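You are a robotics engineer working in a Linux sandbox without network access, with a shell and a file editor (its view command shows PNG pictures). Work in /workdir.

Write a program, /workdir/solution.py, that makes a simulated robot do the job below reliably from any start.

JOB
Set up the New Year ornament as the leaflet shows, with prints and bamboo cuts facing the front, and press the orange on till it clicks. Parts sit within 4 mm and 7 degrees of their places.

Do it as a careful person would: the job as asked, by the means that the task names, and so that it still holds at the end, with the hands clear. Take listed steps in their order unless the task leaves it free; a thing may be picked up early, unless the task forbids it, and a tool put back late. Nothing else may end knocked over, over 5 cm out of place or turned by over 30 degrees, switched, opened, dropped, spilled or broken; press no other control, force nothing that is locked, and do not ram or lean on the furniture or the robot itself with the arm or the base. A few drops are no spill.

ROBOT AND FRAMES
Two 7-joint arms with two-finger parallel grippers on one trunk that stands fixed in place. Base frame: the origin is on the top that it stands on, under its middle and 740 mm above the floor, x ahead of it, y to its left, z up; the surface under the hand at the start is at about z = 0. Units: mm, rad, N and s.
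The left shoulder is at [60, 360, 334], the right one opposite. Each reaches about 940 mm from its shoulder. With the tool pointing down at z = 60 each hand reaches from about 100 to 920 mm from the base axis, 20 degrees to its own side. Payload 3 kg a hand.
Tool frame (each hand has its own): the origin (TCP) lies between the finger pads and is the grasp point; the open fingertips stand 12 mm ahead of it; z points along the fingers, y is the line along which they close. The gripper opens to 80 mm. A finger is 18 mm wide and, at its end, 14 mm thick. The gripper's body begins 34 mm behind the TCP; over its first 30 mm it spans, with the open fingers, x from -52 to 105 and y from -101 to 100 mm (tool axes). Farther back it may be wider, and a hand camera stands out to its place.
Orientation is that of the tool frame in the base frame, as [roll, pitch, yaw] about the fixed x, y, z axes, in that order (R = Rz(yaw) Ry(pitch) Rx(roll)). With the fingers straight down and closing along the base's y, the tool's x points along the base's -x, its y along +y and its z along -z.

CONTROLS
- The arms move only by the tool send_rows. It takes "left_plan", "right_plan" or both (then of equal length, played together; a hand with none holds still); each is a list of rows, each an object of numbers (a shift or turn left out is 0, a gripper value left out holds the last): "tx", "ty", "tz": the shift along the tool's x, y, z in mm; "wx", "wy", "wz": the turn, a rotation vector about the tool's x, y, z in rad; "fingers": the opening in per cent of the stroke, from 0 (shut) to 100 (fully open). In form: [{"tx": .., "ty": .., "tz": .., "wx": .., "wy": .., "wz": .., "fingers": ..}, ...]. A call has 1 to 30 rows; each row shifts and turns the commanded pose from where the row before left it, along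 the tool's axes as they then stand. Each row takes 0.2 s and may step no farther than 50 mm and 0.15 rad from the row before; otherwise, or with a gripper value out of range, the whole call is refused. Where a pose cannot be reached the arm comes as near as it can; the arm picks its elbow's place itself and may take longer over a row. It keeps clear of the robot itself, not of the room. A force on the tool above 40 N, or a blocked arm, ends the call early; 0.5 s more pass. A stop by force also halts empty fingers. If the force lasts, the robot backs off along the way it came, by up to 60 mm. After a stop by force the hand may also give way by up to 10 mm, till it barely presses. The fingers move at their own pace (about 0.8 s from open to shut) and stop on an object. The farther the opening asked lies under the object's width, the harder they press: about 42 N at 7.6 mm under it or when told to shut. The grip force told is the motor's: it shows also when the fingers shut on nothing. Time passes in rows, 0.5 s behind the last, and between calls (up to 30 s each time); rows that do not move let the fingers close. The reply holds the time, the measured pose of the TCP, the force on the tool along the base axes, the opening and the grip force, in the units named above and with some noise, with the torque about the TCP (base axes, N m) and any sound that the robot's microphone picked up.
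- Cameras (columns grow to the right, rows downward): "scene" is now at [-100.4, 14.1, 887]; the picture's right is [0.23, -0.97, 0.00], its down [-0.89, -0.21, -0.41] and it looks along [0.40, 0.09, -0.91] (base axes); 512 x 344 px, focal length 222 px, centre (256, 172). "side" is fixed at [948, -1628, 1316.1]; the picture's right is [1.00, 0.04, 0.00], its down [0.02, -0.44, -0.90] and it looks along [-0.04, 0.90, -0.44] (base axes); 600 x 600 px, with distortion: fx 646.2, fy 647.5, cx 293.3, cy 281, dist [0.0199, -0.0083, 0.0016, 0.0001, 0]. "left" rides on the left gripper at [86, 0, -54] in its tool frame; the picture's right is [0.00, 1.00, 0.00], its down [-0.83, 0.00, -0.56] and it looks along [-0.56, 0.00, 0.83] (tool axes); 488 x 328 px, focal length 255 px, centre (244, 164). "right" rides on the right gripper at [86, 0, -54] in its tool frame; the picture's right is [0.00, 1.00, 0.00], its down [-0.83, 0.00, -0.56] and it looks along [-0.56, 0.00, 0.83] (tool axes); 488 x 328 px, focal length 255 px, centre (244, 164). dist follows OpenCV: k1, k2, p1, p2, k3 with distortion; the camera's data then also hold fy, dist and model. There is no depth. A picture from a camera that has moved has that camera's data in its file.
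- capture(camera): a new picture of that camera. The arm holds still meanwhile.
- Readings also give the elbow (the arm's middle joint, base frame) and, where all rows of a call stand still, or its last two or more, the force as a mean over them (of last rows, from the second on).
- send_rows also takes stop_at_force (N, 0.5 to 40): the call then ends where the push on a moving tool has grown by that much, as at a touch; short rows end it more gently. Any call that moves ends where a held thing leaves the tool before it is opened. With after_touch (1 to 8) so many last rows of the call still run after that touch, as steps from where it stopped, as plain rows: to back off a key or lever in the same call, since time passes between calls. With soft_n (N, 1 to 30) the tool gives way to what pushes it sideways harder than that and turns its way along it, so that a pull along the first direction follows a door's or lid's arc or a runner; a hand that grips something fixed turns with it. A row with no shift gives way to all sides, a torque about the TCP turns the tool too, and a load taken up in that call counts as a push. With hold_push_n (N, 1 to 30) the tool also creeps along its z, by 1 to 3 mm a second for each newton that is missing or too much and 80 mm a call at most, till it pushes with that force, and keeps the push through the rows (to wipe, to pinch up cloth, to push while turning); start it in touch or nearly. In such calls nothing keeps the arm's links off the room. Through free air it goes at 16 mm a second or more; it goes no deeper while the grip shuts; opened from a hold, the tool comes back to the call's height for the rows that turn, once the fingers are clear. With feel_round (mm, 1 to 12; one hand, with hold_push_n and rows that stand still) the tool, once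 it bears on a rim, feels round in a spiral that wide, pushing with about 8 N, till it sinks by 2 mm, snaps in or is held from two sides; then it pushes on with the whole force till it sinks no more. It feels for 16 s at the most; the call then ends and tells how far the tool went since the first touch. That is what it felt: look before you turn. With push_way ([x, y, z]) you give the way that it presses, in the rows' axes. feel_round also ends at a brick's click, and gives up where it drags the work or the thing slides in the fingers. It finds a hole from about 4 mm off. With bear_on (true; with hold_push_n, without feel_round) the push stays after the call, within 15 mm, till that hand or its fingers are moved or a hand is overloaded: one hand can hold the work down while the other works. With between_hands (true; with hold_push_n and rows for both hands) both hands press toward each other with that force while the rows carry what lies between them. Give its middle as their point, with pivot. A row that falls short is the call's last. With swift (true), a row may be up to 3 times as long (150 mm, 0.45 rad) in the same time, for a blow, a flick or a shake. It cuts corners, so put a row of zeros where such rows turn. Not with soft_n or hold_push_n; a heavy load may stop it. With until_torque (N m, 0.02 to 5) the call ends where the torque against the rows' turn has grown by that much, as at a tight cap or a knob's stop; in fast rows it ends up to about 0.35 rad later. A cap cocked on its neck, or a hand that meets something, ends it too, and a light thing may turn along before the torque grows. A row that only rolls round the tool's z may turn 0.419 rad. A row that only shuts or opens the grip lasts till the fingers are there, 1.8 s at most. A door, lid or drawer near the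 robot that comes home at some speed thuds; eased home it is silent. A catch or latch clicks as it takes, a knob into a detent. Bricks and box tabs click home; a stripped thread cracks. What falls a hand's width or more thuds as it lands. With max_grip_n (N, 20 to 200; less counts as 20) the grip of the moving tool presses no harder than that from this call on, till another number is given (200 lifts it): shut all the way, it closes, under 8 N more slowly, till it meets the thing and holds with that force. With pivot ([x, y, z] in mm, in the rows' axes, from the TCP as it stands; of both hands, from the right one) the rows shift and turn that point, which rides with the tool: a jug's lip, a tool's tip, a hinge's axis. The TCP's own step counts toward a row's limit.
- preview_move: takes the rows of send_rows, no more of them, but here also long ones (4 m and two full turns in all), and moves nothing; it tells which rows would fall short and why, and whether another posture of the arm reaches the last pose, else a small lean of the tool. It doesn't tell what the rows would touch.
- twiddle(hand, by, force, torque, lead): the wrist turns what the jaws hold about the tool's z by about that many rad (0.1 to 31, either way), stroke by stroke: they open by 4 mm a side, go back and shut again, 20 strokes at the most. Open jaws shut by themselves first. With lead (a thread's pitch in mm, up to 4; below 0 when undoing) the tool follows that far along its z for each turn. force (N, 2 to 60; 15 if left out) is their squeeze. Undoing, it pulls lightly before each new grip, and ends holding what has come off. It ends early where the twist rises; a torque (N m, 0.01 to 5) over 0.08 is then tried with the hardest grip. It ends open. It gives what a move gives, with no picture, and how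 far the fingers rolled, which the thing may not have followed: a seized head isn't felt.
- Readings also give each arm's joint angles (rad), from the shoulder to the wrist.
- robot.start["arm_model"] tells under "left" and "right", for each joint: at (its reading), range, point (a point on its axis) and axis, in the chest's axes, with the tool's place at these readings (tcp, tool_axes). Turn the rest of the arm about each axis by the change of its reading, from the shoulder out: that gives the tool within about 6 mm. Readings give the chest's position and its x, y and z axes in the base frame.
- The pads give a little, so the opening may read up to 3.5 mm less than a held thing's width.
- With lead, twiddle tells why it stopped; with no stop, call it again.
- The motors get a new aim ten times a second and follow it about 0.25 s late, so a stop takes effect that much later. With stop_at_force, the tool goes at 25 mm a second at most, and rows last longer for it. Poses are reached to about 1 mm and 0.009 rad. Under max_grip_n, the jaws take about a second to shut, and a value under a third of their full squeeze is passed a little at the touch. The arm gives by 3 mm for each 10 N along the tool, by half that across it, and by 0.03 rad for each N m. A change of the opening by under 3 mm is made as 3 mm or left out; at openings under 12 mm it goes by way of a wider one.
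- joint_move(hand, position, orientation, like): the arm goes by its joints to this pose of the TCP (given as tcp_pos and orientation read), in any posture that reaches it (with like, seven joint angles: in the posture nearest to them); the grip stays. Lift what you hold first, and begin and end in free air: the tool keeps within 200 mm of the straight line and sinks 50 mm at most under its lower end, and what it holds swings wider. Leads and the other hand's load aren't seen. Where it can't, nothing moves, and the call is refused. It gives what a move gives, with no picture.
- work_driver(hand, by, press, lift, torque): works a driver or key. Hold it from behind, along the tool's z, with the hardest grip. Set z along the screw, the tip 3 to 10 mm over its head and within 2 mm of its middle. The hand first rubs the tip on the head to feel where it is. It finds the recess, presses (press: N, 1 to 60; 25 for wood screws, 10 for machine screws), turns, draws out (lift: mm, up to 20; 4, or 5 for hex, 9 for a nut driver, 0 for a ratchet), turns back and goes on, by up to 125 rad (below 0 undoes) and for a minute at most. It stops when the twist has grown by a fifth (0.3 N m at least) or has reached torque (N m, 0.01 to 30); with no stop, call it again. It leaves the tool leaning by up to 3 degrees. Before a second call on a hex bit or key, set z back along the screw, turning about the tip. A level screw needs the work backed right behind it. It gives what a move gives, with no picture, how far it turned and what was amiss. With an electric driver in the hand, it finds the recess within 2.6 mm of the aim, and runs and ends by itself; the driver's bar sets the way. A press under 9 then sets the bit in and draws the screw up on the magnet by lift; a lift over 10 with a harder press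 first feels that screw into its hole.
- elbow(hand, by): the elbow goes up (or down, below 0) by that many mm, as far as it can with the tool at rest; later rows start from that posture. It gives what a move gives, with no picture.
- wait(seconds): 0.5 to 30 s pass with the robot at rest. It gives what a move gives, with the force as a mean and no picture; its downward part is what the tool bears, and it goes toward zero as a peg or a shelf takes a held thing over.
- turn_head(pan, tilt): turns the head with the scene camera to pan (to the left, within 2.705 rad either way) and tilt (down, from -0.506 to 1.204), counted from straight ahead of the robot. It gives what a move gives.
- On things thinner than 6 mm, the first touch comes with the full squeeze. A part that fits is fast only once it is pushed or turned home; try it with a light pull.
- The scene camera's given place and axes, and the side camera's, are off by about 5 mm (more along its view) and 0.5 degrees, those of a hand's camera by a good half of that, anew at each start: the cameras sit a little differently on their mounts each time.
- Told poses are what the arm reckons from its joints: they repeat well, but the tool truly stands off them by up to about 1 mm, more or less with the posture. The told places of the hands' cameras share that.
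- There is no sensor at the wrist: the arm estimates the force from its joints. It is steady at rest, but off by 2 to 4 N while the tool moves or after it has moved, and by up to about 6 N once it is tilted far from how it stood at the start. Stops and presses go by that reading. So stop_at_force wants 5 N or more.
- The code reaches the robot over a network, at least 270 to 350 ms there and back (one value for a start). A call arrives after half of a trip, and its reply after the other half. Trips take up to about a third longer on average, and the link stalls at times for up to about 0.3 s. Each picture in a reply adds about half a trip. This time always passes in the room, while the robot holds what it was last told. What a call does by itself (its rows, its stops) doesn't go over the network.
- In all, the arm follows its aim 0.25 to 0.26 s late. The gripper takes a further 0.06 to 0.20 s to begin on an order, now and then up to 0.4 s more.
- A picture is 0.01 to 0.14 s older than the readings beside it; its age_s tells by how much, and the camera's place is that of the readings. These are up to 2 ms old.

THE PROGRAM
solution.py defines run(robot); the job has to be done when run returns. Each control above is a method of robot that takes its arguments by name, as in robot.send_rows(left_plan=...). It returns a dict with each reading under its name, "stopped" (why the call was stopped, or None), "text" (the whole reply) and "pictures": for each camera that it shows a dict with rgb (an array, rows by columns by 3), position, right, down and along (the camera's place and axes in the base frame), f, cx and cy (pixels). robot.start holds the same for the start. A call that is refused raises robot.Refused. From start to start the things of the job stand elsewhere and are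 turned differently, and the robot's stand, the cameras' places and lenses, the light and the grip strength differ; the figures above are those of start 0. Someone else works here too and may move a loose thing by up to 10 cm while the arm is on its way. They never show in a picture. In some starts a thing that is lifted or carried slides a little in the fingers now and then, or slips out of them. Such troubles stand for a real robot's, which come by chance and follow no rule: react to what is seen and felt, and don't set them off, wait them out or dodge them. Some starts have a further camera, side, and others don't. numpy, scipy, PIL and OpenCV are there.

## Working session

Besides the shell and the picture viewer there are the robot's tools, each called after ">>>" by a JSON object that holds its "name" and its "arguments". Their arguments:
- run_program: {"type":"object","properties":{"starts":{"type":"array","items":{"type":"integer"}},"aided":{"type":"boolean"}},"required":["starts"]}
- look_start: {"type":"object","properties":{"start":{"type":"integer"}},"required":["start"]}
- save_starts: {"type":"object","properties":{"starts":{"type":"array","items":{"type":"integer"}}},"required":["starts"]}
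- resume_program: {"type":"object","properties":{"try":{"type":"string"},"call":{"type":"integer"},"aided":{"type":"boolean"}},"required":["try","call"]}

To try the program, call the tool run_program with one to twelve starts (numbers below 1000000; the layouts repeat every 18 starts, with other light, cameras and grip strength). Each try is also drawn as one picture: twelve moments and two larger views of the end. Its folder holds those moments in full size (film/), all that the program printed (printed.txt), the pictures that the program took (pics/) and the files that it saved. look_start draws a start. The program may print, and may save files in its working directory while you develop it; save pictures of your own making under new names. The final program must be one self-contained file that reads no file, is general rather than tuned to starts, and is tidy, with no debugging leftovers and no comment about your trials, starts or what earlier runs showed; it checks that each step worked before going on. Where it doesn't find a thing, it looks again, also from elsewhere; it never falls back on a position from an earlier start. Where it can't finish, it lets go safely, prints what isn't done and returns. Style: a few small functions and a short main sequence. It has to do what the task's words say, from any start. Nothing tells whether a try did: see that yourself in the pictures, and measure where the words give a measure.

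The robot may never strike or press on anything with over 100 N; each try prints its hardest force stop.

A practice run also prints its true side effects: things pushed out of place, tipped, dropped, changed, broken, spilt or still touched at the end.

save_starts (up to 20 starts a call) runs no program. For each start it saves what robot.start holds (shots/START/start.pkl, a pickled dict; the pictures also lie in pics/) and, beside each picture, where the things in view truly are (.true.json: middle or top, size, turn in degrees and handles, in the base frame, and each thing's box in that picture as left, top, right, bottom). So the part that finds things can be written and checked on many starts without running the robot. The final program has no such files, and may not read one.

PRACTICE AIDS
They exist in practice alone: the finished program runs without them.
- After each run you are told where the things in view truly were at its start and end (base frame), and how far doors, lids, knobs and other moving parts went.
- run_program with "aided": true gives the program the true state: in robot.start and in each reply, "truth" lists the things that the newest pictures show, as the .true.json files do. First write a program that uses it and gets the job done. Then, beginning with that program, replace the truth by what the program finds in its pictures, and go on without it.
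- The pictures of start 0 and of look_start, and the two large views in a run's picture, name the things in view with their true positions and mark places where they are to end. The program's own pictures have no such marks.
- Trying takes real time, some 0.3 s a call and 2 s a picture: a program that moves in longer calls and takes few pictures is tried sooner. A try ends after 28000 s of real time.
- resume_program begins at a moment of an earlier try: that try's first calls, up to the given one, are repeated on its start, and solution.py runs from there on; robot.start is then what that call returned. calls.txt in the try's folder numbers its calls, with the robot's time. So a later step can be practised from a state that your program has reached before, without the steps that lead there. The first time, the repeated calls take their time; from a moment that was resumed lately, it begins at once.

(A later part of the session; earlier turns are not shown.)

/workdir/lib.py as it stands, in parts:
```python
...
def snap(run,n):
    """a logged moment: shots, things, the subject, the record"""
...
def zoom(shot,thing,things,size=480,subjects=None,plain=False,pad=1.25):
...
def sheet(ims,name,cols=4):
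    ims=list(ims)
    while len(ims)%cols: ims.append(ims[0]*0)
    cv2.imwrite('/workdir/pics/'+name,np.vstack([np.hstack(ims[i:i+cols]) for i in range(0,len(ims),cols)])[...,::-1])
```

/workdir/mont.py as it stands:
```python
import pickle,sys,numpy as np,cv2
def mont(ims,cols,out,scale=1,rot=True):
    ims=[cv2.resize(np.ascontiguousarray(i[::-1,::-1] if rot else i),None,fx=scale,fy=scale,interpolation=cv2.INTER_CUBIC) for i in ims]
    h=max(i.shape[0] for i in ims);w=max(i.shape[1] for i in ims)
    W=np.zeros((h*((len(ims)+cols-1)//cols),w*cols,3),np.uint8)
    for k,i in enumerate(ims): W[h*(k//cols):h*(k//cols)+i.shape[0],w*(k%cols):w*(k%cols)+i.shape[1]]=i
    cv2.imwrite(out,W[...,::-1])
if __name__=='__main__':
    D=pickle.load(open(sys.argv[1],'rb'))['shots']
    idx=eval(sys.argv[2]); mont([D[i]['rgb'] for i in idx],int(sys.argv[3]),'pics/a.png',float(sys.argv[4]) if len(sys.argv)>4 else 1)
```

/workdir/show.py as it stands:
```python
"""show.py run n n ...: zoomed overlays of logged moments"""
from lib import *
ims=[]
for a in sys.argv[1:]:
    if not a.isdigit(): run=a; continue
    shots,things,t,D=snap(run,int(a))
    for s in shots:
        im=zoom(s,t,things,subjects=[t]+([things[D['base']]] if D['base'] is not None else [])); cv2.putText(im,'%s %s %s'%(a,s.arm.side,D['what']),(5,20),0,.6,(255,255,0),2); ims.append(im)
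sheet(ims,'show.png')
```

```bash
cd /workdir && grep -v "^ \|Traceback" runs/020_start4/log.txt | head -5; grep -v survey runs/020_start4/log.txt | cut -c1-200 | head -140
```

```text
100 c583 t1267 bamboo watch merit 1.20 l0.93/361 r0.93/84 miss [0.4 2.5 0.4 0.3] err [-0.4 -0.   1.3] yaw 1 tilt 0/0 slip [ 0.4 -0.1 -0.5  0.1 -0.5  0.2]
101 c587 t1275 bamboo watch merit 1.18 l0.94/317 r0.93/95 miss [ 0.4 49.9  0.6  0.5] err [-0.4  0.6  0.6] yaw 1 tilt 1/0 slip [ 0.3 -0.2 -0.5  0.2 -0.5  0.3]
102 c591 t1280 bamboo watch merit 1.19 l0.94/326 r0.95/85 miss [ 0.6 33.9  0.6  0.1] err [-0.7  0.   0.7] yaw 0 tilt 1/0 slip [ 0.3 -0.1 -0.5  0.2 -0.6  0.3]
103 c593 t1288 bamboo inserted stopped in row 25 (left hand): the force on the tool changed by as much as was asked; the commanded pose now lies on the row's line, as far along as the tool got [0.7 0.7 0.2]  miss   
104 c596 t1294 bamboo watch merit 1.19 l0.93/355 r0.88/80 miss [0.5 2.5 0.2 0.4] err [-0.5  0.5  1.3] yaw -0 tilt 0/0 slip [ 0.4 -0.1 -0.5  0.2 -0.5  0.3]
  2 c113 t314 foot take merit 0.61 r0.70/301 miss  err [-0.4  0.4  0.2] yaw 0 tilt 0/0 
  3 c116 t318 foot take merit 0.65 r0.67/422 miss  err [-0.7  0.4  0.2] yaw 0 tilt 0/0 
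  4 c119 t322 foot between merit 0.24 r0.37/348 miss  err [-0.7  0.4  0.2] yaw 0 tilt 0/0 
  5 c120 t324 foot gripped right 54.0 of 54.0 pitch 0 cost 6  miss   
  6 c130 t348 foot watch merit 0.88 r0.63/315 l0.84/130 miss [ 0.2 26.9  0.   0.5] err [-0.3  0.4 -0.2] yaw 0 tilt 0/0 slip [-0.1  0.   0.1  0.  -0.2 -0. ]
  7 c134 t355 foot watch merit 0.89 r0.66/343 l0.75/124 miss [ 0.1 10.8  0.1  0.5] err [-0.2  0.2 -0.3] yaw 0 tilt 0/0 slip [-0.1  0.   0.1 -0.  -0.2 -0. ]
  8 c136 t360 foot inserted None [-2.7 -1.4  3.3]  miss   
  9 c139 t364 foot watch merit 0.86 r0.74/342 l0.81/122 miss [0.4 0.4 0.  0.5] err [-0.4 -0.1  0.3] yaw 0 tilt 0/0 slip [-0.1  0.   0.  -0.  -0.1 -0. ]
 10 c145 t370 foot watch merit 1.20 r0.96/442 l0.99/210 miss [0.4 0.4 0.2 0.2] err [-0.4 -0.3  0.3] yaw 0 tilt 0/0 
 11 c153 t380 screen take merit 0.93 r0.99/508 miss  err [ 0.2 -0.2 -0.6] yaw 0 tilt 0/0 
 12 c156 t383 screen take merit 0.94 r0.96/545 miss  err [ 0.2 -0.2 -0.8] yaw 1 tilt 0/0 
 13 c159 t387 screen between merit 0.73 r0.79/178 miss  err [ 0.1 -0.3 -1.2] yaw 1 tilt 0/0 
 14 c160 t389 screen gripped right 4.0 of 4.0 pitch 0 cost 4  miss   
 15 c173 t430 screen watch merit 1.37 r1.00/42 l1.00/572 miss [ 1.3 38.9  0.5  0.3] err [ 0.4 -0.   0.2] yaw -0 tilt 1/0 slip [-0.9 -0.1 -0.7  0.6 -0.   0. ]
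 16 c177 t438 screen watch merit 1.39 r0.85/39 l0.98/522 miss [ 0.2 21.9  0.1  0.2] err [0.7 0.3 0.3] yaw 0 tilt 0/1 slip [-0.8 -0.1 -0.8  0.6 -0.   0. ]
 17 c179 t448 screen inserted None [ 0.5 -1.8  0.6]  miss   
 18 c182 t453 screen watch merit 1.40 r0.89/37 l0.97/372 miss [0.6 0.6 0.2 0.2] err [ 0.9 -0.2 -0. ] yaw 0 tilt 0/0 slip [-0.9 -0.1 -1.   0.7  0.   0. ]
 19 c188 t463 screen watch merit 1.16 r0.52/255 l0.80/447 miss [2.2 1.4 0.1 0.1] err [-1.3 -0.2  0.8] yaw 0 tilt 0/3 
 20 c198 t484 tray take merit 1.09 r0.84/701 miss  err [ 0.2  0.5 -0.5] yaw 0 tilt 0/0 
 21 c201 t488 tray take merit 1.18 r0.88/636 miss  err [ 0.1  0.2 -0.5] yaw 0 tilt 0/0 
 22 c204 t492 tray between merit 1.03 r0.83/469 miss  err [ 0.3  0.4 -0.3] yaw 0 tilt 0/0 
 23 c205 t493 tray gripped right 2.2 of 3.0 pitch 0 cost 12  miss   
 24 c217 t530 tray watch merit 1.33 r0.85/488 l0.84/164 miss [ 0.3 27.6  0.4  0. ] err [-0.1  0.5 -0. ] yaw 0 tilt 0/0 slip [ 0.1  0.   0.  -0.2  0.1  0. ]
 25 c221 t536 tray watch merit 1.24 r0.85/485 l0.72/76 miss [ 0.2 11.7  0.4  0. ] err [-0.1  0.9  0.1] yaw 0 tilt 0/0 slip [ 0.1  0.   0.  -0.2  0.1  0. ]
 26 c223 t541 tray inserted None [-0.7 -0.7 -0.3]  miss   
 27 c226 t546 tray watch merit 1.19 r0.84/488 l0.67/51 miss [0.7 0.9 0.2 0. ] err [-0.1  0.2 -0.8] yaw 0 tilt 0/0 slip [ 0.1  0.1 -0.1 -0.1  0.1  0. ]
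 28 c232 t553 tray watch merit 1.38 r0.90/838 l0.88/272 miss [0.5 1.2 0.2 0.1] err [-0.   0.8 -0.5] yaw 0 tilt 0/0 
 29 c242 t573 large mochi take merit 1.11 r0.78/51 miss  err [-0.9  0.4 -0.3] yaw -0 tilt 0/0 
 30 c245 t577 large mochi take merit 1.04 r0.60/139 miss  err [-0.7  0.4 -0.6] yaw -0 tilt 0/0 
 31 c248 t581 large mochi between merit 0.88 r0.41/192 miss  err [-0.5  0.1 -0.8] yaw -0 tilt 0/0 
 32 c249 t583 large mochi gripped right 56.7 of 58.0 pitch 20 cost 8  miss   
 33 c260 t608 large mochi watch merit 0.90 r0.62/194 l0.68/38 miss [ 0.2 30.2  0.6  0. ] err [-0.3  0.3 -0.6] yaw 0 tilt 1/0 slip [-0.2  0.1 -0.1  0.3  0.2  0.1]
 34 c264 t615 large mochi watch merit 0.76 r0.58/210 l0.67/43 miss [ 0.4 14.   0.2  0. ] err [ 0.3 -0.1 -1.8] yaw -0 tilt 0/0 slip [-0.3  0.2 -0.1  0.4  0.3  0.2]
 35 c266 t621 large mochi inserted None [-0.9 -2.2  0.5]  miss   
 36 c269 t624 large mochi watch merit 0.61 r0.64/217 l0.50/34 miss [0.3 0.3 0.3 0. ] err [-0.7  0.3 -1.5] yaw 0 tilt 0/0 slip [-0.6  0.2 -0.   0.4  0.2  0.2]
 37 c275 t631 large mochi watch merit 0.99 r0.78/185 l0.81/69 miss [ 0.3 -1.   0.5  0. ] err [ 0.3  0.2 -1.8] yaw 0 tilt 1/0 
 38 c289 t653 fan take merit 1.38 l0.94/209 miss  err [0.  0.6 0. ] yaw 1 tilt 0/0 
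 39 c292 t656 fan take merit 1.35 l0.90/252 miss  err [ 0.   0.4 -0.1] yaw 0 tilt 0/0 
 40 c295 t660 fan between merit 1.40 l0.97/191 miss  err [ 0.2  0.2 -0.2] yaw 1 tilt 0/0 
 41 c296 t661 fan gripped left 3.1 of 3.0 pitch 0 cost 3  miss   
 42 c312 t709 fan watch merit 1.28 l0.91/137 r0.98/137 miss [ 0.8 38.   0.1  0.1] err [ 0.5  0.1 -0.1] yaw 0 tilt 0/0 slip [ 0.7  0.  -1.   0.  -0.1  0. ]
 43 c316 t717 fan watch merit 1.23 l0.86/116 r0.96/128 miss [ 0.2 21.8  0.3  0. ] err [ 0.2 -0.3 -0.3] yaw 0 tilt 0/0 slip [ 0.6  0.1 -0.9 -0.1 -0.3  0. ]
 44 c318 t729 fan inserted None [-0.6 -0.5 -0.1]  miss   
 45 c321 t733 fan watch merit 1.14 l0.83/121 r0.97/113 miss [0.6 1.  0.6 0.2] err [-0.1 -0.3 -0.1] yaw 0 tilt 1/0 slip [ 0.6 -0.  -1.1  0.3 -0.4  0. ]
 46 c327 t742 fan watch merit 1.36 l0.80/223 r0.98/208 miss [0.6 0.4 0.7 0. ] err [-0.1  0.  -0.7] yaw 0 tilt 1/0 
 47 c344 t771 small mochi take merit 1.02 r0.61/84 miss  err [ 0.  -0.1 -0.6] yaw -0 tilt 0/0 
 48 c347 t775 small mochi take merit 1.05 r0.60/150 miss  err [ 0.1 -0.1 -0.9] yaw -0 tilt 0/0 
 49 c350 t778 small mochi between merit 0.96 r0.50/218 miss  err [-0.4 -0.5 -1.2] yaw -0 tilt 0/0 
 50 c351 t781 small mochi gripped right 43.9 of 46.0 pitch 0 cost 8  miss   
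 51 c364 t813 small mochi watch merit 0.27 r0.23/30 l0.39/33 miss [ 1.8 29.6  0.9  0. ] err [-1.   0.1  0.3] yaw 0 tilt 1/0 slip [-1.  -0.2 -2.   0.  -0.6  0. ]
 52 c368 t820 small mochi watch merit 0.15 r0.00/0 l0.34/35 miss [ 0.3 12.7  0.2  0. ] err [-1.6  0.6  1.4] yaw 0 tilt 0/1 slip [-1.3 -0.2 -3.1  0.1 -0.6  0. ]
 53 c370 t828 small mochi inserted None [-1.1 -2.2  6.5]  miss   
 54 c373 t835 small mochi watch merit 0.17 r0.00/0 l0.35/37 miss [1.7 1.8 0.6 0. ] err [0.7 0.8 1.5] yaw -0 tilt 1/0 slip [ 0.9 -0.2 -2.8  0.  -1.2  0. ]
 55 c379 t844 small mochi watch merit 1.06 r0.88/77 l0.76/63 miss [ 1.2 -0.1  0.4  0. ] err [ 0.3  0.5 -0.4] yaw -0 tilt 0/0 
 56 c388 t860 orange take merit 1.14 r0.75/81 miss  err [1.2 0.6 0.3] yaw 0 tilt 0/0 
 57 c391 t864 orange take merit 1.01 r0.58/116 miss  err [-0.6  0.7  0.2] yaw -0 tilt 0/0 
 58 c394 t867 orange between merit 1.10 r0.66/157 miss  err [-1.1  0.8 -0.6] yaw -0 tilt 0/0 
 59 c395 t869 orange gripped right 29.3 of 30.0 pitch 0 cost 9  miss   
 60 c408 t903 orange watch merit 1.12 r0.96/46 l0.90/20 miss [ 1.4 26.6  1.8  0. ] err [-0.4  0.6 -0.9] yaw 0 tilt 2/0 slip [ 0.3 -0.   0.4 -0.1  1.9 -0. ]
 61 c412 t909 orange watch merit 0.60 r0.00/2 l0.38/32 miss [ 0.8 11.6  0.3  0. ] err [ 0.2  0.4 -0.9] yaw -0 tilt 0/2 slip [ 1.1 -0.1 -0.2 -0.   1.6 -0. ]
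 62 c414 t915 orange inserted None [-1.3 -1.9  2.2]  miss   
 63 c417 t923 orange watch merit 0.67 r0.00/0 l0.46/26 miss [0.3 0.6 0.4 0. ] err [ 0.7  0.3 -0.9] yaw 0 tilt 0/2 slip [ 1.2 -0.2 -0.6  0.   1.5 -0. ]
    sound: None , -418.1, 525.1] | right joints allow a turn about the tool's z of: [4.014, -2.269] | chest position: [-0.1, -0.0, 334.0] | chest axes: [[1.0, 0.0, 0.0003], [0.0, 1.0, 0.0], [-0.0003, 
 64 c421 t941 orange watch merit 0.47 r0.00/0 l0.36/25 miss [ 1.1 -1.4  0.3  0. ] err [ 0.9 -0.  -0.8] yaw 0 tilt 0/0 slip [ 1.2 -0.2 -1.3  0.   1.6 -0. ]
 65 c428 t955 orange watch merit 1.17 r0.82/66 l0.67/27 miss [ 0.6 -1.3  0.2  0. ] err [ 0.6  0.6 -0.8] yaw 0 tilt 0/0 
 66 c439 t979 tub take merit 1.18 r0.70/470 miss  err [-1.1 -1.3 -0.1] yaw 0 tilt 0/0 
 67 c442 t983 tub take merit 1.17 r0.73/614 miss  err [ 0.  -0.5  0.2] yaw 0 tilt 0/0 
 68 c445 t987 tub between merit 0.86 r0.63/393 miss  err [-0.6 -1.2  0.3] yaw 0 tilt 0/0 
 69 c446 t988 tub gripped right 32.6 of 34.0 pitch -30 cost 7  miss   
 70 c456 t1025 tub watch merit 0.81 r0.50/447 l0.74/38 miss [ 2.1 28.   0.8  0. ] err [-0.3 -1.5 -0.1] yaw 0 tilt 1/0 slip [-0.2 -0.1  0.2 -0.2 -0.4  0.2]
 71 c460 t1031 tub watch merit 0.87 r0.54/530 l0.93/28 miss [ 0.4 12.2  2.4  0. ] err [-0.6 -1.2  0. ] yaw 0 tilt 2/0 slip [ 0.3 -0.  -0.6 -0.3 -2.5  0.2]
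 72 c464 t1037 tub watch merit 0.87 r0.50/532 l0.92/37 miss [ 0.1 12.8  0.3  0. ] err [-1.  -0.8  0.7] yaw -0 tilt 0/3 slip [ 0.4  0.  -0.8 -0.2 -2.9  0.1]
 73 c466 t1043 tub inserted None [-2.9 -0.3  4. ]  miss   
 74 c469 t1049 tub watch merit 1.05 r0.71/245 l0.20/5 miss [4.4 0.2 5.3 0. ] err [ 1.9 -4.8 -1. ] yaw -0 tilt 5/3 slip [-5.2 -0.3  3.2  0.4  2.6 -0.2]
 75 c473 t1058 tub watch merit 1.06 r0.64/289 l0.44/18 miss [ 3.  28.5  0.5  0. ] err [ 0.8 -3.2  0.3] yaw -0 tilt 1/4 slip [-2.7  0.   1.6  0.2  2.1 -0.1]
 76 c477 t1065 tub watch merit 0.97 r0.61/309 l0.44/9 miss [ 0.4 11.8  0.6  0. ] err [ 2.4 -1.8 -0.3] yaw 0 tilt 1/4 slip [-3.  -0.   1.8  0.2  2.1 -0.1]
    stopped: send_rows stopped in row 6 (right hand): the force on the tool changed by as much as was asked; the commanded pose now lies on the row's line, as far along as the tool got
 77 c479 t1071 tub inserted stopped in row 6 (right hand): the force on the tool changed by as much as was asked; the commanded pose now lies on the row's line, as far along as the tool got [-2.9 -0.7
 78 c482 t1077 tub watch merit 0.95 r0.61/319 l0.43/7 miss [0.7 7.5 0.5 0. ] err [ 2.5 -1.6  0.4] yaw -0 tilt 0/4 slip [-3.2 -0.   2.   0.2  2.2 -0.1]
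 79 c486 t1086 tub watch merit 1.09 r0.63/300 l0.79/24 miss [ 2.9 29.2  2.7  0. ] err [ 0.3 -0.6  1.1] yaw 0 tilt 3/4 slip [-1.2  0.1 -0.3  0.1 -0.  -0. ]
 80 c490 t1093 tub watch merit 1.06 r0.67/314 l0.91/23 miss [ 0.6 12.1  0.8  0. ] err [ 0.3 -1.5  1. ] yaw -0 tilt 1/2 slip [-1.4  0.1  0.1  0.1  0.8 -0. ]
 81 c492 t1099 tub inserted None [-1.8 -0.9  1.7]  miss   
 82 c495 t1105 tub watch merit 0.92 r0.66/243 l0.33/3 miss [2.4 0.4 1.8 0. ] err [ 2.2 -2.6  0.3] yaw -0 tilt 2/2 slip [-3.5  0.1  2.1  0.1  1.9 -0. ]
 83 c501 t1114 tub watch merit 1.25 r0.92/204 l0.85/168 miss [1.3 0.7 0.3 0. ] err [-0.7 -0.3  0.6] yaw 0 tilt 0/0 
 84 c515 t1138 tub take merit 1.21 l0.74/434 miss  err [-0.7 -0.5 -0.3] yaw 0 tilt 0/0 
 85 c518 t1142 tub take merit 1.09 l0.60/525 miss  err [-2.4 -1.9 -0.5] yaw 0 tilt 0/0 
 86 c521 t1146 tub between merit 0.83 l0.45/580 miss  err [-3.3 -2.1 -0.4] yaw -0 tilt 0/0 
 87 c522 t1147 tub gripped left 33.5 of 34.0 pitch -20 cost 6  miss   
 88 c532 t1174 tub watch merit 0.98 l0.59/559 r0.80/108 miss [ 4.1 29.2  3.1  0. ] err [0.6 0.9 0.1] yaw 0 tilt 3/0 slip [ 1.7  0.1 -1.7  0.1  3.1 -0. ]
 89 c536 t1181 tub watch merit 0.96 l0.57/588 r0.84/92 miss [ 0.5 11.9  0.3  0. ] err [0.3 0.5 0.7] yaw 0 tilt 0/3 slip [ 1.8  0.2 -1.9  0.2  3.  -0. ]
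 90 c538 t1186 tub inserted None [-2.1  1.2  0.4]  miss   
 91 c541 t1193 tub watch merit 0.79 l0.58/528 r0.83/60 miss [0.1 1.3 0.3 0. ] err [1.  1.9 0.1] yaw 0 tilt 0/3 slip [ 1.3  0.1 -1.5  0.2  2.9 -0.1]
 92 c547 t1201 tub watch merit 1.31 l0.83/350 r0.90/154 miss [0.7 0.5 0.7 0. ] err [-0.2  1.3  0.4] yaw -0 tilt 1/0 
 93 c554 t1214 bamboo take merit 1.19 l0.84/261 miss  err [0.2 0.3 0. ] yaw -0 tilt 0/0 
 94 c557 t1216 bamboo take merit 1.15 l0.77/303 miss  err [0.3 0.6 0.1] yaw -0 tilt 0/0 
 95 c560 t1220 bamboo between merit 0.99 l0.69/481 miss  err [0.1 0.2 0.9] yaw -0 tilt 0/0 
 96 c561 t1222 bamboo gripped left 19.1 of 19.4 pitch 50 cost 10  miss   
 97 c574 t1248 bamboo watch merit 1.17 l0.93/324 r0.98/98 miss [ 1.1 50.4  0.2  0.2] err [-0.2  0.1  1.1] yaw -0 tilt 0/0 slip [ 0.4 -0.1 -0.4  0.1 -0.2  0.1]
 98 c578 t1253 bamboo watch merit 1.21 l0.95/323 r0.99/86 miss [ 0.3 34.1  0.2  0.4] err [-0.8 -0.1  0.8] yaw -0 tilt 0/0 slip [ 0.3 -0.  -0.3  0.  -0.3  0.1]
    stopped: send_rows stopped in row 26 (left hand): the force on the tool changed by as much as was asked; the commanded pose now lies on the row's line, as far along as the tool got
 99 c580 t1261 bamboo inserted stopped in row 26 (left hand): the force on the tool changed by as much as was asked; the commanded pose now lies on the row's line, as far along as the tool got [ 2.   
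100 c583 t1267 bamboo watch merit 1.20 l0.93/361 r0.93/84 miss [0.4 2.5 0.4 0.3] err [-0.4 -0.   1.3] yaw 1 tilt 0/0 slip [ 0.4 -0.1 -0.5  0.1 -0.5  0.2]
101 c587 t1275 bamboo watch merit 1.18 l0.94/317 r0.93/95 miss [ 0.4 49.9  0.6  0.5] err [-0.4  0.6  0.6] yaw 1 tilt 1/0 slip [ 0.3 -0.2 -0.5  0.2 -0.5  0.3]
102 c591 t1280 bamboo watch merit 1.19 l0.94/326 r0.95/85 miss [ 0.6 33.9  0.6  0.1] err [-0.7  0.   0.7] yaw 0 tilt 1/0 slip [ 0.3 -0.1 -0.5  0.2 -0.6  0.3]
    stopped: send_rows stopped in row 25 (left hand): the force on the tool changed by as much as was asked; the commanded pose now lies on the row's line, as far along as the tool got
103 c593 t1288 bamboo inserted stopped in row 25 (left hand): the force on the tool changed by as much as was asked; the commanded pose now lies on the row's line, as far along as the tool got [0.7 0.
104 c596 t1294 bamboo watch merit 1.19 l0.93/355 r0.88/80 miss [0.5 2.5 0.2 0.4] err [-0.5  0.5  1.3] yaw -0 tilt 0/0 slip [ 0.4 -0.1 -0.5  0.2 -0.5  0.3]
105 c600 t1302 bamboo watch merit 1.18 l0.95/304 r0.95/97 miss [ 0.3 49.9  0.1  0.4] err [-0.6 -0.2  0.7] yaw 1 tilt 0/0 slip [ 0.3 -0.1 -0.5  0.3 -0.6  0.4]
106 c604 t1307 bamboo watch merit 1.17 l0.94/310 r0.99/84 miss [ 0.5 33.8  0.2  0.8] err [-0.7  0.5  0.5] yaw 0 tilt 0/0 slip [ 0.3 -0.1 -0.4  0.1 -0.4  0.2]
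    stopped: send_rows stopped in row 26 (left hand): the force on the tool changed by as much as was asked; the commanded pose now lies on the row's line, as far along as the tool got
107 c606 t1316 bamboo inserted stopped in row 26 (left hand): the force on the tool changed by as much as was asked; the commanded pose now lies on the row's line, as far along as the tool got [ 0.5 -
108 c609 t1321 bamboo watch merit 1.11 l0.93/350 r0.90/82 miss [0.6 2.7 0.6 0.2] err [-0.5 -0.2  1.4] yaw 0 tilt 1/0 slip [ 0.4 -0.1 -0.5  0.1 -0.5  0.3]
Traceback (most recent call last):
  File "solution.py", line 1504, in run
    try: _run(robot)
         ~~~~^^^^^^^
  File "solution.py", line 1452, in run
    set_up(cell, seat)
    ~~~~~~^^^^^^^^^^^^
  File "solution.py", line 1433, in set_up
    return move(cell, pick, seat)
  File "solution.py", line 1408, in move
    put(cell, pick.arm, seat)
    ~~~^^^^^^^^^^^^^^^^^^^^^^
  File "solution.py", line 1369, in put
    raise Trouble(f'the {thing.name} does not go into its place')
<run_path>.Trouble: the bamboo does not go into its place
```

```bash
cd /workdir && for s in 1 8 13; do echo == $s; grep  "screen" runs/020_start$s/log.txt | cut -c1-200 | head -24; done
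```

```text
== 1
  1 c110 t310 survey screen [ 558.9 -174.8    8. ] -75 err [-0.2 -0.8 -0.5] yaw 0 tilt 0/0
 11 c161 t396 screen take merit 0.94 r0.97/519 miss  err [ 0.2 -1.  -0.7] yaw 0 tilt 0/0 
 12 c164 t399 screen take merit 0.85 r0.87/513 miss  err [-0.  -1.  -0.9] yaw 0 tilt 0/0 
 13 c167 t403 screen between merit 0.69 r0.76/156 miss  err [-0.2 -1.1 -1.4] yaw 0 tilt 0/0 
 14 c168 t406 screen gripped right 3.9 of 4.0 pitch 0 cost 4  miss   
 15 c178 t440 screen watch merit 1.25 r0.55/22 l0.99/529 miss [ 1.6 39.2  0.6  0. ] err [ 0.7 -0.4 -0.5] yaw -0 tilt 1/0 slip [ 0.5 -0.1 -0.7  0.4 -0.   0. ]
 16 c182 t449 screen watch merit 1.39 r0.72/25 l0.96/539 miss [ 0.8 21.7  0.3  0. ] err [ 0.4 -1.   0. ] yaw -0 tilt 0/0 slip [ 0.6 -0.1 -0.5  0.5 -0.1  0. ]
 17 c184 t459 screen inserted None [-0.8  0.4 -0.4]  miss   
 18 c187 t465 screen watch merit 1.38 r0.76/25 l0.98/426 miss [ 0.5 -0.2  0.3  0. ] err [ 0.4 -0.6 -0.8] yaw -0 tilt 0/0 slip [ 0.6 -0.  -0.3  0.4 -0.2  0. ]
 19 c193 t475 screen watch merit 0.96 r0.32/459 l0.68/463 miss [2.8 1.3 1.1 0.4] err [-2.   1.8  0.7] yaw 0 tilt 1/3 
<run_path>.Trouble: the screen does not sit right
== 8
  1 c106 t266 survey screen [ 545.8 -224.5    8.1] -113 err [ 0.6  0.6 -0.4] yaw 0 tilt 0/0
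 11 c159 t356 screen take merit 1.16 l0.95/571 miss  err [ 0.7  0.6 -0.6] yaw 0 tilt 0/0 
 12 c162 t359 screen take merit 0.88 l0.80/405 miss  err [ 0.5  0.9 -0.8] yaw 0 tilt 0/0 
 13 c165 t363 screen between merit 0.22 l0.71/95 miss  err [ 0.4  1.  -1.4] yaw 0 tilt 0/0 
 14 c166 t366 screen gripped left 3.8 of 4.0 pitch 0 cost 5  miss   
 15 c180 t407 screen watch merit 0.58 l0.67/12 r0.86/341 miss [ 2.2 38.9  0.1  0.2] err [-2.3  0.2 -0.6] yaw -0 tilt 0/0 slip [-2.1 -0.1 -0.7  0.1  0.1  0. ]
 16 c184 t414 screen watch merit 0.71 l0.83/6 r0.88/341 miss [ 1.7 22.3  0.4  0.2] err [-2.4 -0.2 -0.2] yaw -0 tilt 0/0 slip [-2.4 -0.1 -0.9  0.1 -0.4  0. ]
 17 c188 t421 screen watch merit 0.72 l0.83/6 r0.87/351 miss [ 0.4 22.1  0.2  0.2] err [-2.  -0.5 -0.4] yaw -0 tilt 0/0 slip [-2.3 -0.1 -0.9  0.1 -0.3  0. ]
 18 c190 t430 screen inserted stopped in row 14 (left hand): the force on the tool changed by as much as was asked; the commanded pose now lies on the row's line, as far along as the tool got [ 0.4 -0
 19 c193 t435 screen watch merit 0.79 l1.00/3 r0.88/311 miss [6.4 7.4 3.7 0.2] err [-2.5  0.2 -0.3] yaw -0 tilt 4/4 slip [-2.2 -0.1 -1.   0.   3.   0. ]
 20 c197 t444 screen watch merit 0.58 l0.74/19 r0.86/341 miss [ 1.  37.9  0.3  0.2] err [-2.9  0.3 -0.6] yaw -0 tilt 0/0 slip [-2.6 -0.1 -0.5  0.1  3.6  0. ]
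 21 c201 t452 screen watch merit 0.73 l0.75/12 r0.89/345 miss [ 1.1 22.   0.9  0.3] err [-2.2  0.2 -0.5] yaw 0 tilt 1/1 slip [-2.3 -0.1 -0.9  0.1  3.1  0. ]
 22 c205 t459 screen watch merit 0.73 l0.83/12 r0.89/345 miss [ 0.8 21.8  0.2  0.3] err [-3.1  0.4  0.3] yaw 0 tilt 0/0 slip [-2.5 -0.1 -0.8  0.1  3.1  0. ]
 23 c207 t466 screen inserted stopped in row 6 (left hand): the force on the tool changed by as much as was asked; the commanded pose now lies on the row's line, as far along as the tool got [-0.7 -0.
 24 c210 t470 screen watch merit 0.77 l0.89/9 r0.88/346 miss [ 0.3 17.6  0.5  0.4] err [-1.9 -0.1  0.1] yaw 0 tilt 0/0 slip [-2.  -0.1 -1.   0.1  3.2  0. ]
 25 c214 t479 screen watch merit 0.59 l0.81/21 r0.86/342 miss [ 0.6 37.4  0.1  0.1] err [-2.3  0.3 -0.2] yaw -0 tilt 0/0 slip [-2.6 -0.1 -0.5  0.1  3.8  0. ]
 26 c218 t487 screen watch merit 0.71 l0.77/13 r0.88/341 miss [ 0.9 22.8  0.3  0.1] err [-2.5  0.1  0.3] yaw -0 tilt 0/0 slip [-2.7 -0.1 -0.8  0.1  3.4  0. ]
 27 c222 t495 screen watch merit 0.71 l0.77/13 r0.88/342 miss [ 0.8 22.7  0.3  0.1] err [-2.5  0.1  0.2] yaw -0 tilt 0/0 slip [-2.7 -0.1 -0.7  0.1  3.5  0. ]
 28 c226 t503 screen watch merit 0.73 l0.77/13 r0.88/351 miss [ 0.1 22.6  0.4  0.2] err [-2.6 -0.1  0.1] yaw -0 tilt 0/0 slip [-2.8 -0.1 -0.8  0.1  3.3  0. ]
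 29 c228 t510 screen inserted stopped in row 10 (left hand): the force on the tool changed by as much as was asked; the commanded pose now lies on the row's line, as far along as the tool got [-0.5 -0
 30 c231 t513 screen watch merit 0.75 l1.00/6 r0.85/326 miss [ 2.1 12.8  0.8  0.1] err [-2.9 -0.1 -0.7] yaw -0 tilt 1/1 slip [-2.3 -0.1 -0.8  0.1  4.5  0. ]
<run_path>.Trouble: the screen does not go into its place
== 13
  1 c104 t297 survey screen [ 472.7 -176.8    8. ] -92 err [ 0.5  0.2 -0.5] yaw -0 tilt 0/0
 11 c153 t383 screen take merit 1.32 l0.98/511 miss  err [ 0.5  1.2 -0.7] yaw -0 tilt 0/0 
 12 c156 t386 screen take merit 1.03 l0.92/513 miss  err [ 0.6  1.2 -1.1] yaw -0 tilt 0/0 
 13 c159 t389 screen between merit 0.86 l0.90/309 miss  err [ 0.6  1.3 -2.1] yaw -0 tilt 0/0 
 14 c160 t392 screen gripped left 4.0 of 4.0 pitch 0 cost 5  miss   
 15 c171 t425 screen watch merit 0.95 l0.86/100 r0.98/431 miss [ 1.2 38.7  0.4  0.1] err [-0.1  0.7 -0.8] yaw -0 tilt 0/0 slip [-0.2 -0.  -0.8  0.2 -0.3 -0. ]
 16 c175 t433 screen watch merit 1.02 l1.00/68 r0.94/431 miss [ 2.7 22.   0.5  0.2] err [ 0.5  2.9 -0.5] yaw -0 tilt 1/0 slip [ 1.7  0.1 -0.7 -0.3  0.  -0. ]
 17 c179 t441 screen watch merit 0.98 l0.91/68 r0.93/427 miss [ 0.5 21.9  0.1  0.2] err [ 0.   2.9 -0.6] yaw -0 tilt 0/0 slip [ 1.8  0.1 -0.7 -0.3  0.   0. ]
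 18 c181 t451 screen inserted stopped in row 15 (left hand): the force on the tool changed by as much as was asked; the commanded pose now lies on the row's line, as far along as the tool got [-2.2 -0
 19 c184 t457 screen watch merit 0.97 l0.40/42 r0.93/399 miss [7.7 6.8 3.9 0.2] err [-0.1  2.  -0.8] yaw -0 tilt 4/4 slip [ 0.9  0.1 -1.9 -0.3 -3.6  0. ]
 20 c188 t465 screen watch merit 0.82 l0.50/22 r0.94/434 miss [ 1.  37.7  0.6  0.4] err [ 0.5  3.6 -0.8] yaw 0 tilt 1/0 slip [ 1.9  0.1 -0.7 -0.2 -4.2  0. ]
 21 c192 t473 screen watch merit 0.98 l0.53/15 r0.95/434 miss [ 1.  22.8  0.7  0.4] err [ 0.3  2.8 -0.7] yaw 0 tilt 1/0 slip [ 1.   0.1 -2.  -0.4 -3.4  0. ]
 22 c196 t481 screen watch merit 0.98 l0.69/32 r0.96/435 miss [ 1.1 23.1  0.5  0.4] err [0.3 2.6 0.6] yaw 0 tilt 1/0 slip [ 0.3  0.1 -2.5 -0.3 -3.1  0. ]
 23 c200 t489 screen watch merit 1.01 l0.72/40 r0.98/436 miss [ 1.2 22.3  0.3  0.4] err [0.3 2.2 0.8] yaw 0 tilt 0/1 slip [ 0.   0.1 -2.8 -0.3 -3.   0. ]
 24 c202 t495 screen inserted stopped in row 5 (left hand): the force on the tool changed by as much as was asked; the commanded pose now lies on the row's line, as far along as the tool got [-1.3  0.
 25 c205 t500 screen watch merit 0.97 l0.72/18 r0.92/425 miss [ 0.7 18.2  0.3  0.2] err [-0.1  3.1 -0.3] yaw -0 tilt 0/1 slip [ 1.   0.1 -2.1 -0.3 -3.2  0. ]
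 26 c209 t508 screen watch merit 0.94 l0.91/70 r0.97/425 miss [ 0.6 37.9  0.8  0.1] err [ 0.   2.8 -0.6] yaw -0 tilt 1/1 slip [ 1.8  0.1 -0.7 -0.1 -3.8  0. ]
 27 c213 t516 screen watch merit 0.98 l0.78/80 r0.93/431 miss [ 0.7 21.9  0.5  0. ] err [-0.1  3.8 -1.6] yaw -0 tilt 0/0 slip [ 2.2  0.1 -0.1 -0.1 -3.6  0. ]
 28 c215 t524 screen inserted stopped in row 10 (left hand): the force on the tool changed by as much as was asked; the commanded pose now lies on the row's line, as far along as the tool got [-2.2 -2
 29 c218 t528 screen watch merit 0.99 l0.87/15 r0.91/425 miss [ 1.7 12.   0.9  0. ] err [-0.3  2.4 -0.5] yaw -0 tilt 1/1 slip [ 0.5  0.1 -2.  -0.6 -3.5  0. ]
<run_path>.Trouble: the screen does not go into its place
```

```bash
cd /workdir && export OMP_NUM_THREADS=1 OPENBLAS_NUM_THREADS=1 && python show.py 020_start8 15 17 020_start13 15 17
```

```text
(no output)
```

View /workdir/pics/show.png

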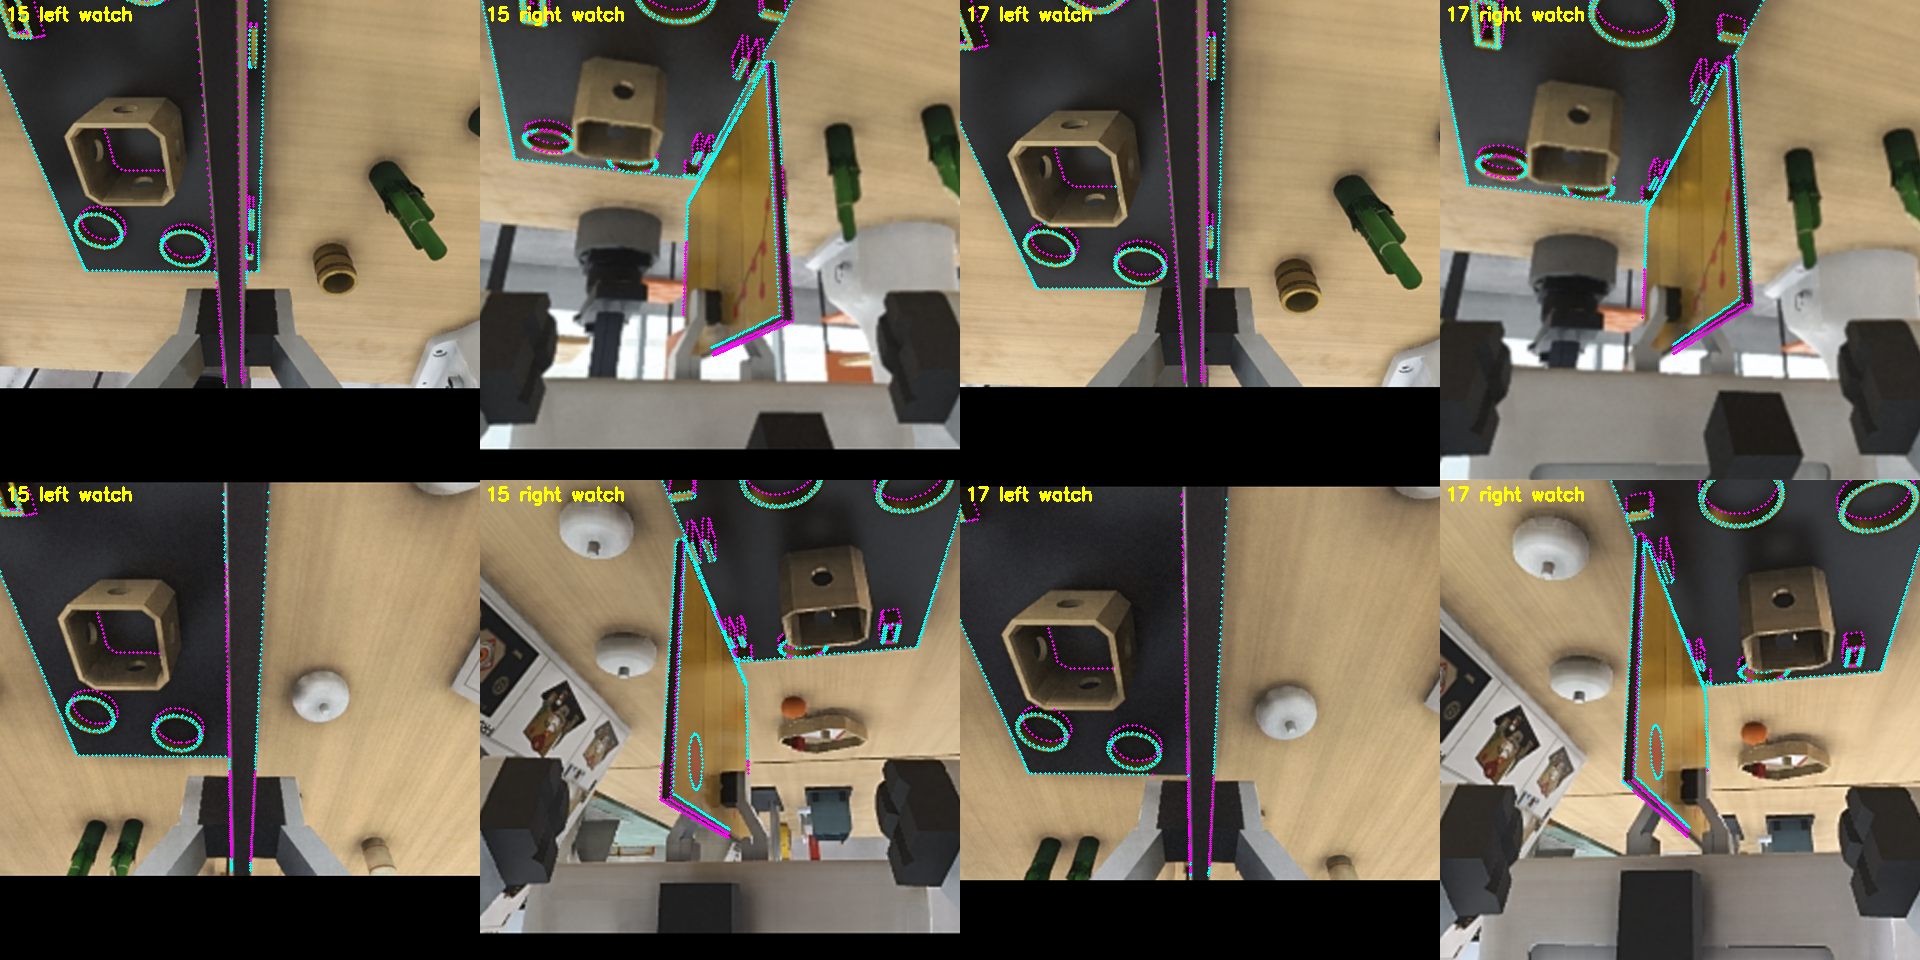

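```bash
cd /workdir && export OMP_NUM_THREADS=1 OPENBLAS_NUM_THREADS=1 && cat > show2.py <<'E'
"""show2.py size run n n ...: plain and overlaid zooms of logged moments (n may end in l or r)"""
from lib import *
ims=[]; size=int(sys.argv[1])
for a in sys.argv[2:]:
    if '_' in a: run=a; continue
    shots,things,t,D=snap(run,int(a.rstrip('lr')))
    for s in shots:
        if a[-1] in 'lr' and s.arm.side[0]!=a[-1]: continue
        for plain in (True,False):
            im=zoom(s,t,things,size,subjects=[t],plain=plain,pad=1.05); cv2.putText(im,'%s %s %s'%(a,s.arm.side,D['what']),(5,20),0,.6,(255,255,0),2); ims.append(im)
sheet(ims,'show.png',cols=1920//size)
E
python show2.py 480 020_start4 85 86 88l 88r 74r 92l
```

```text
(no output)
```

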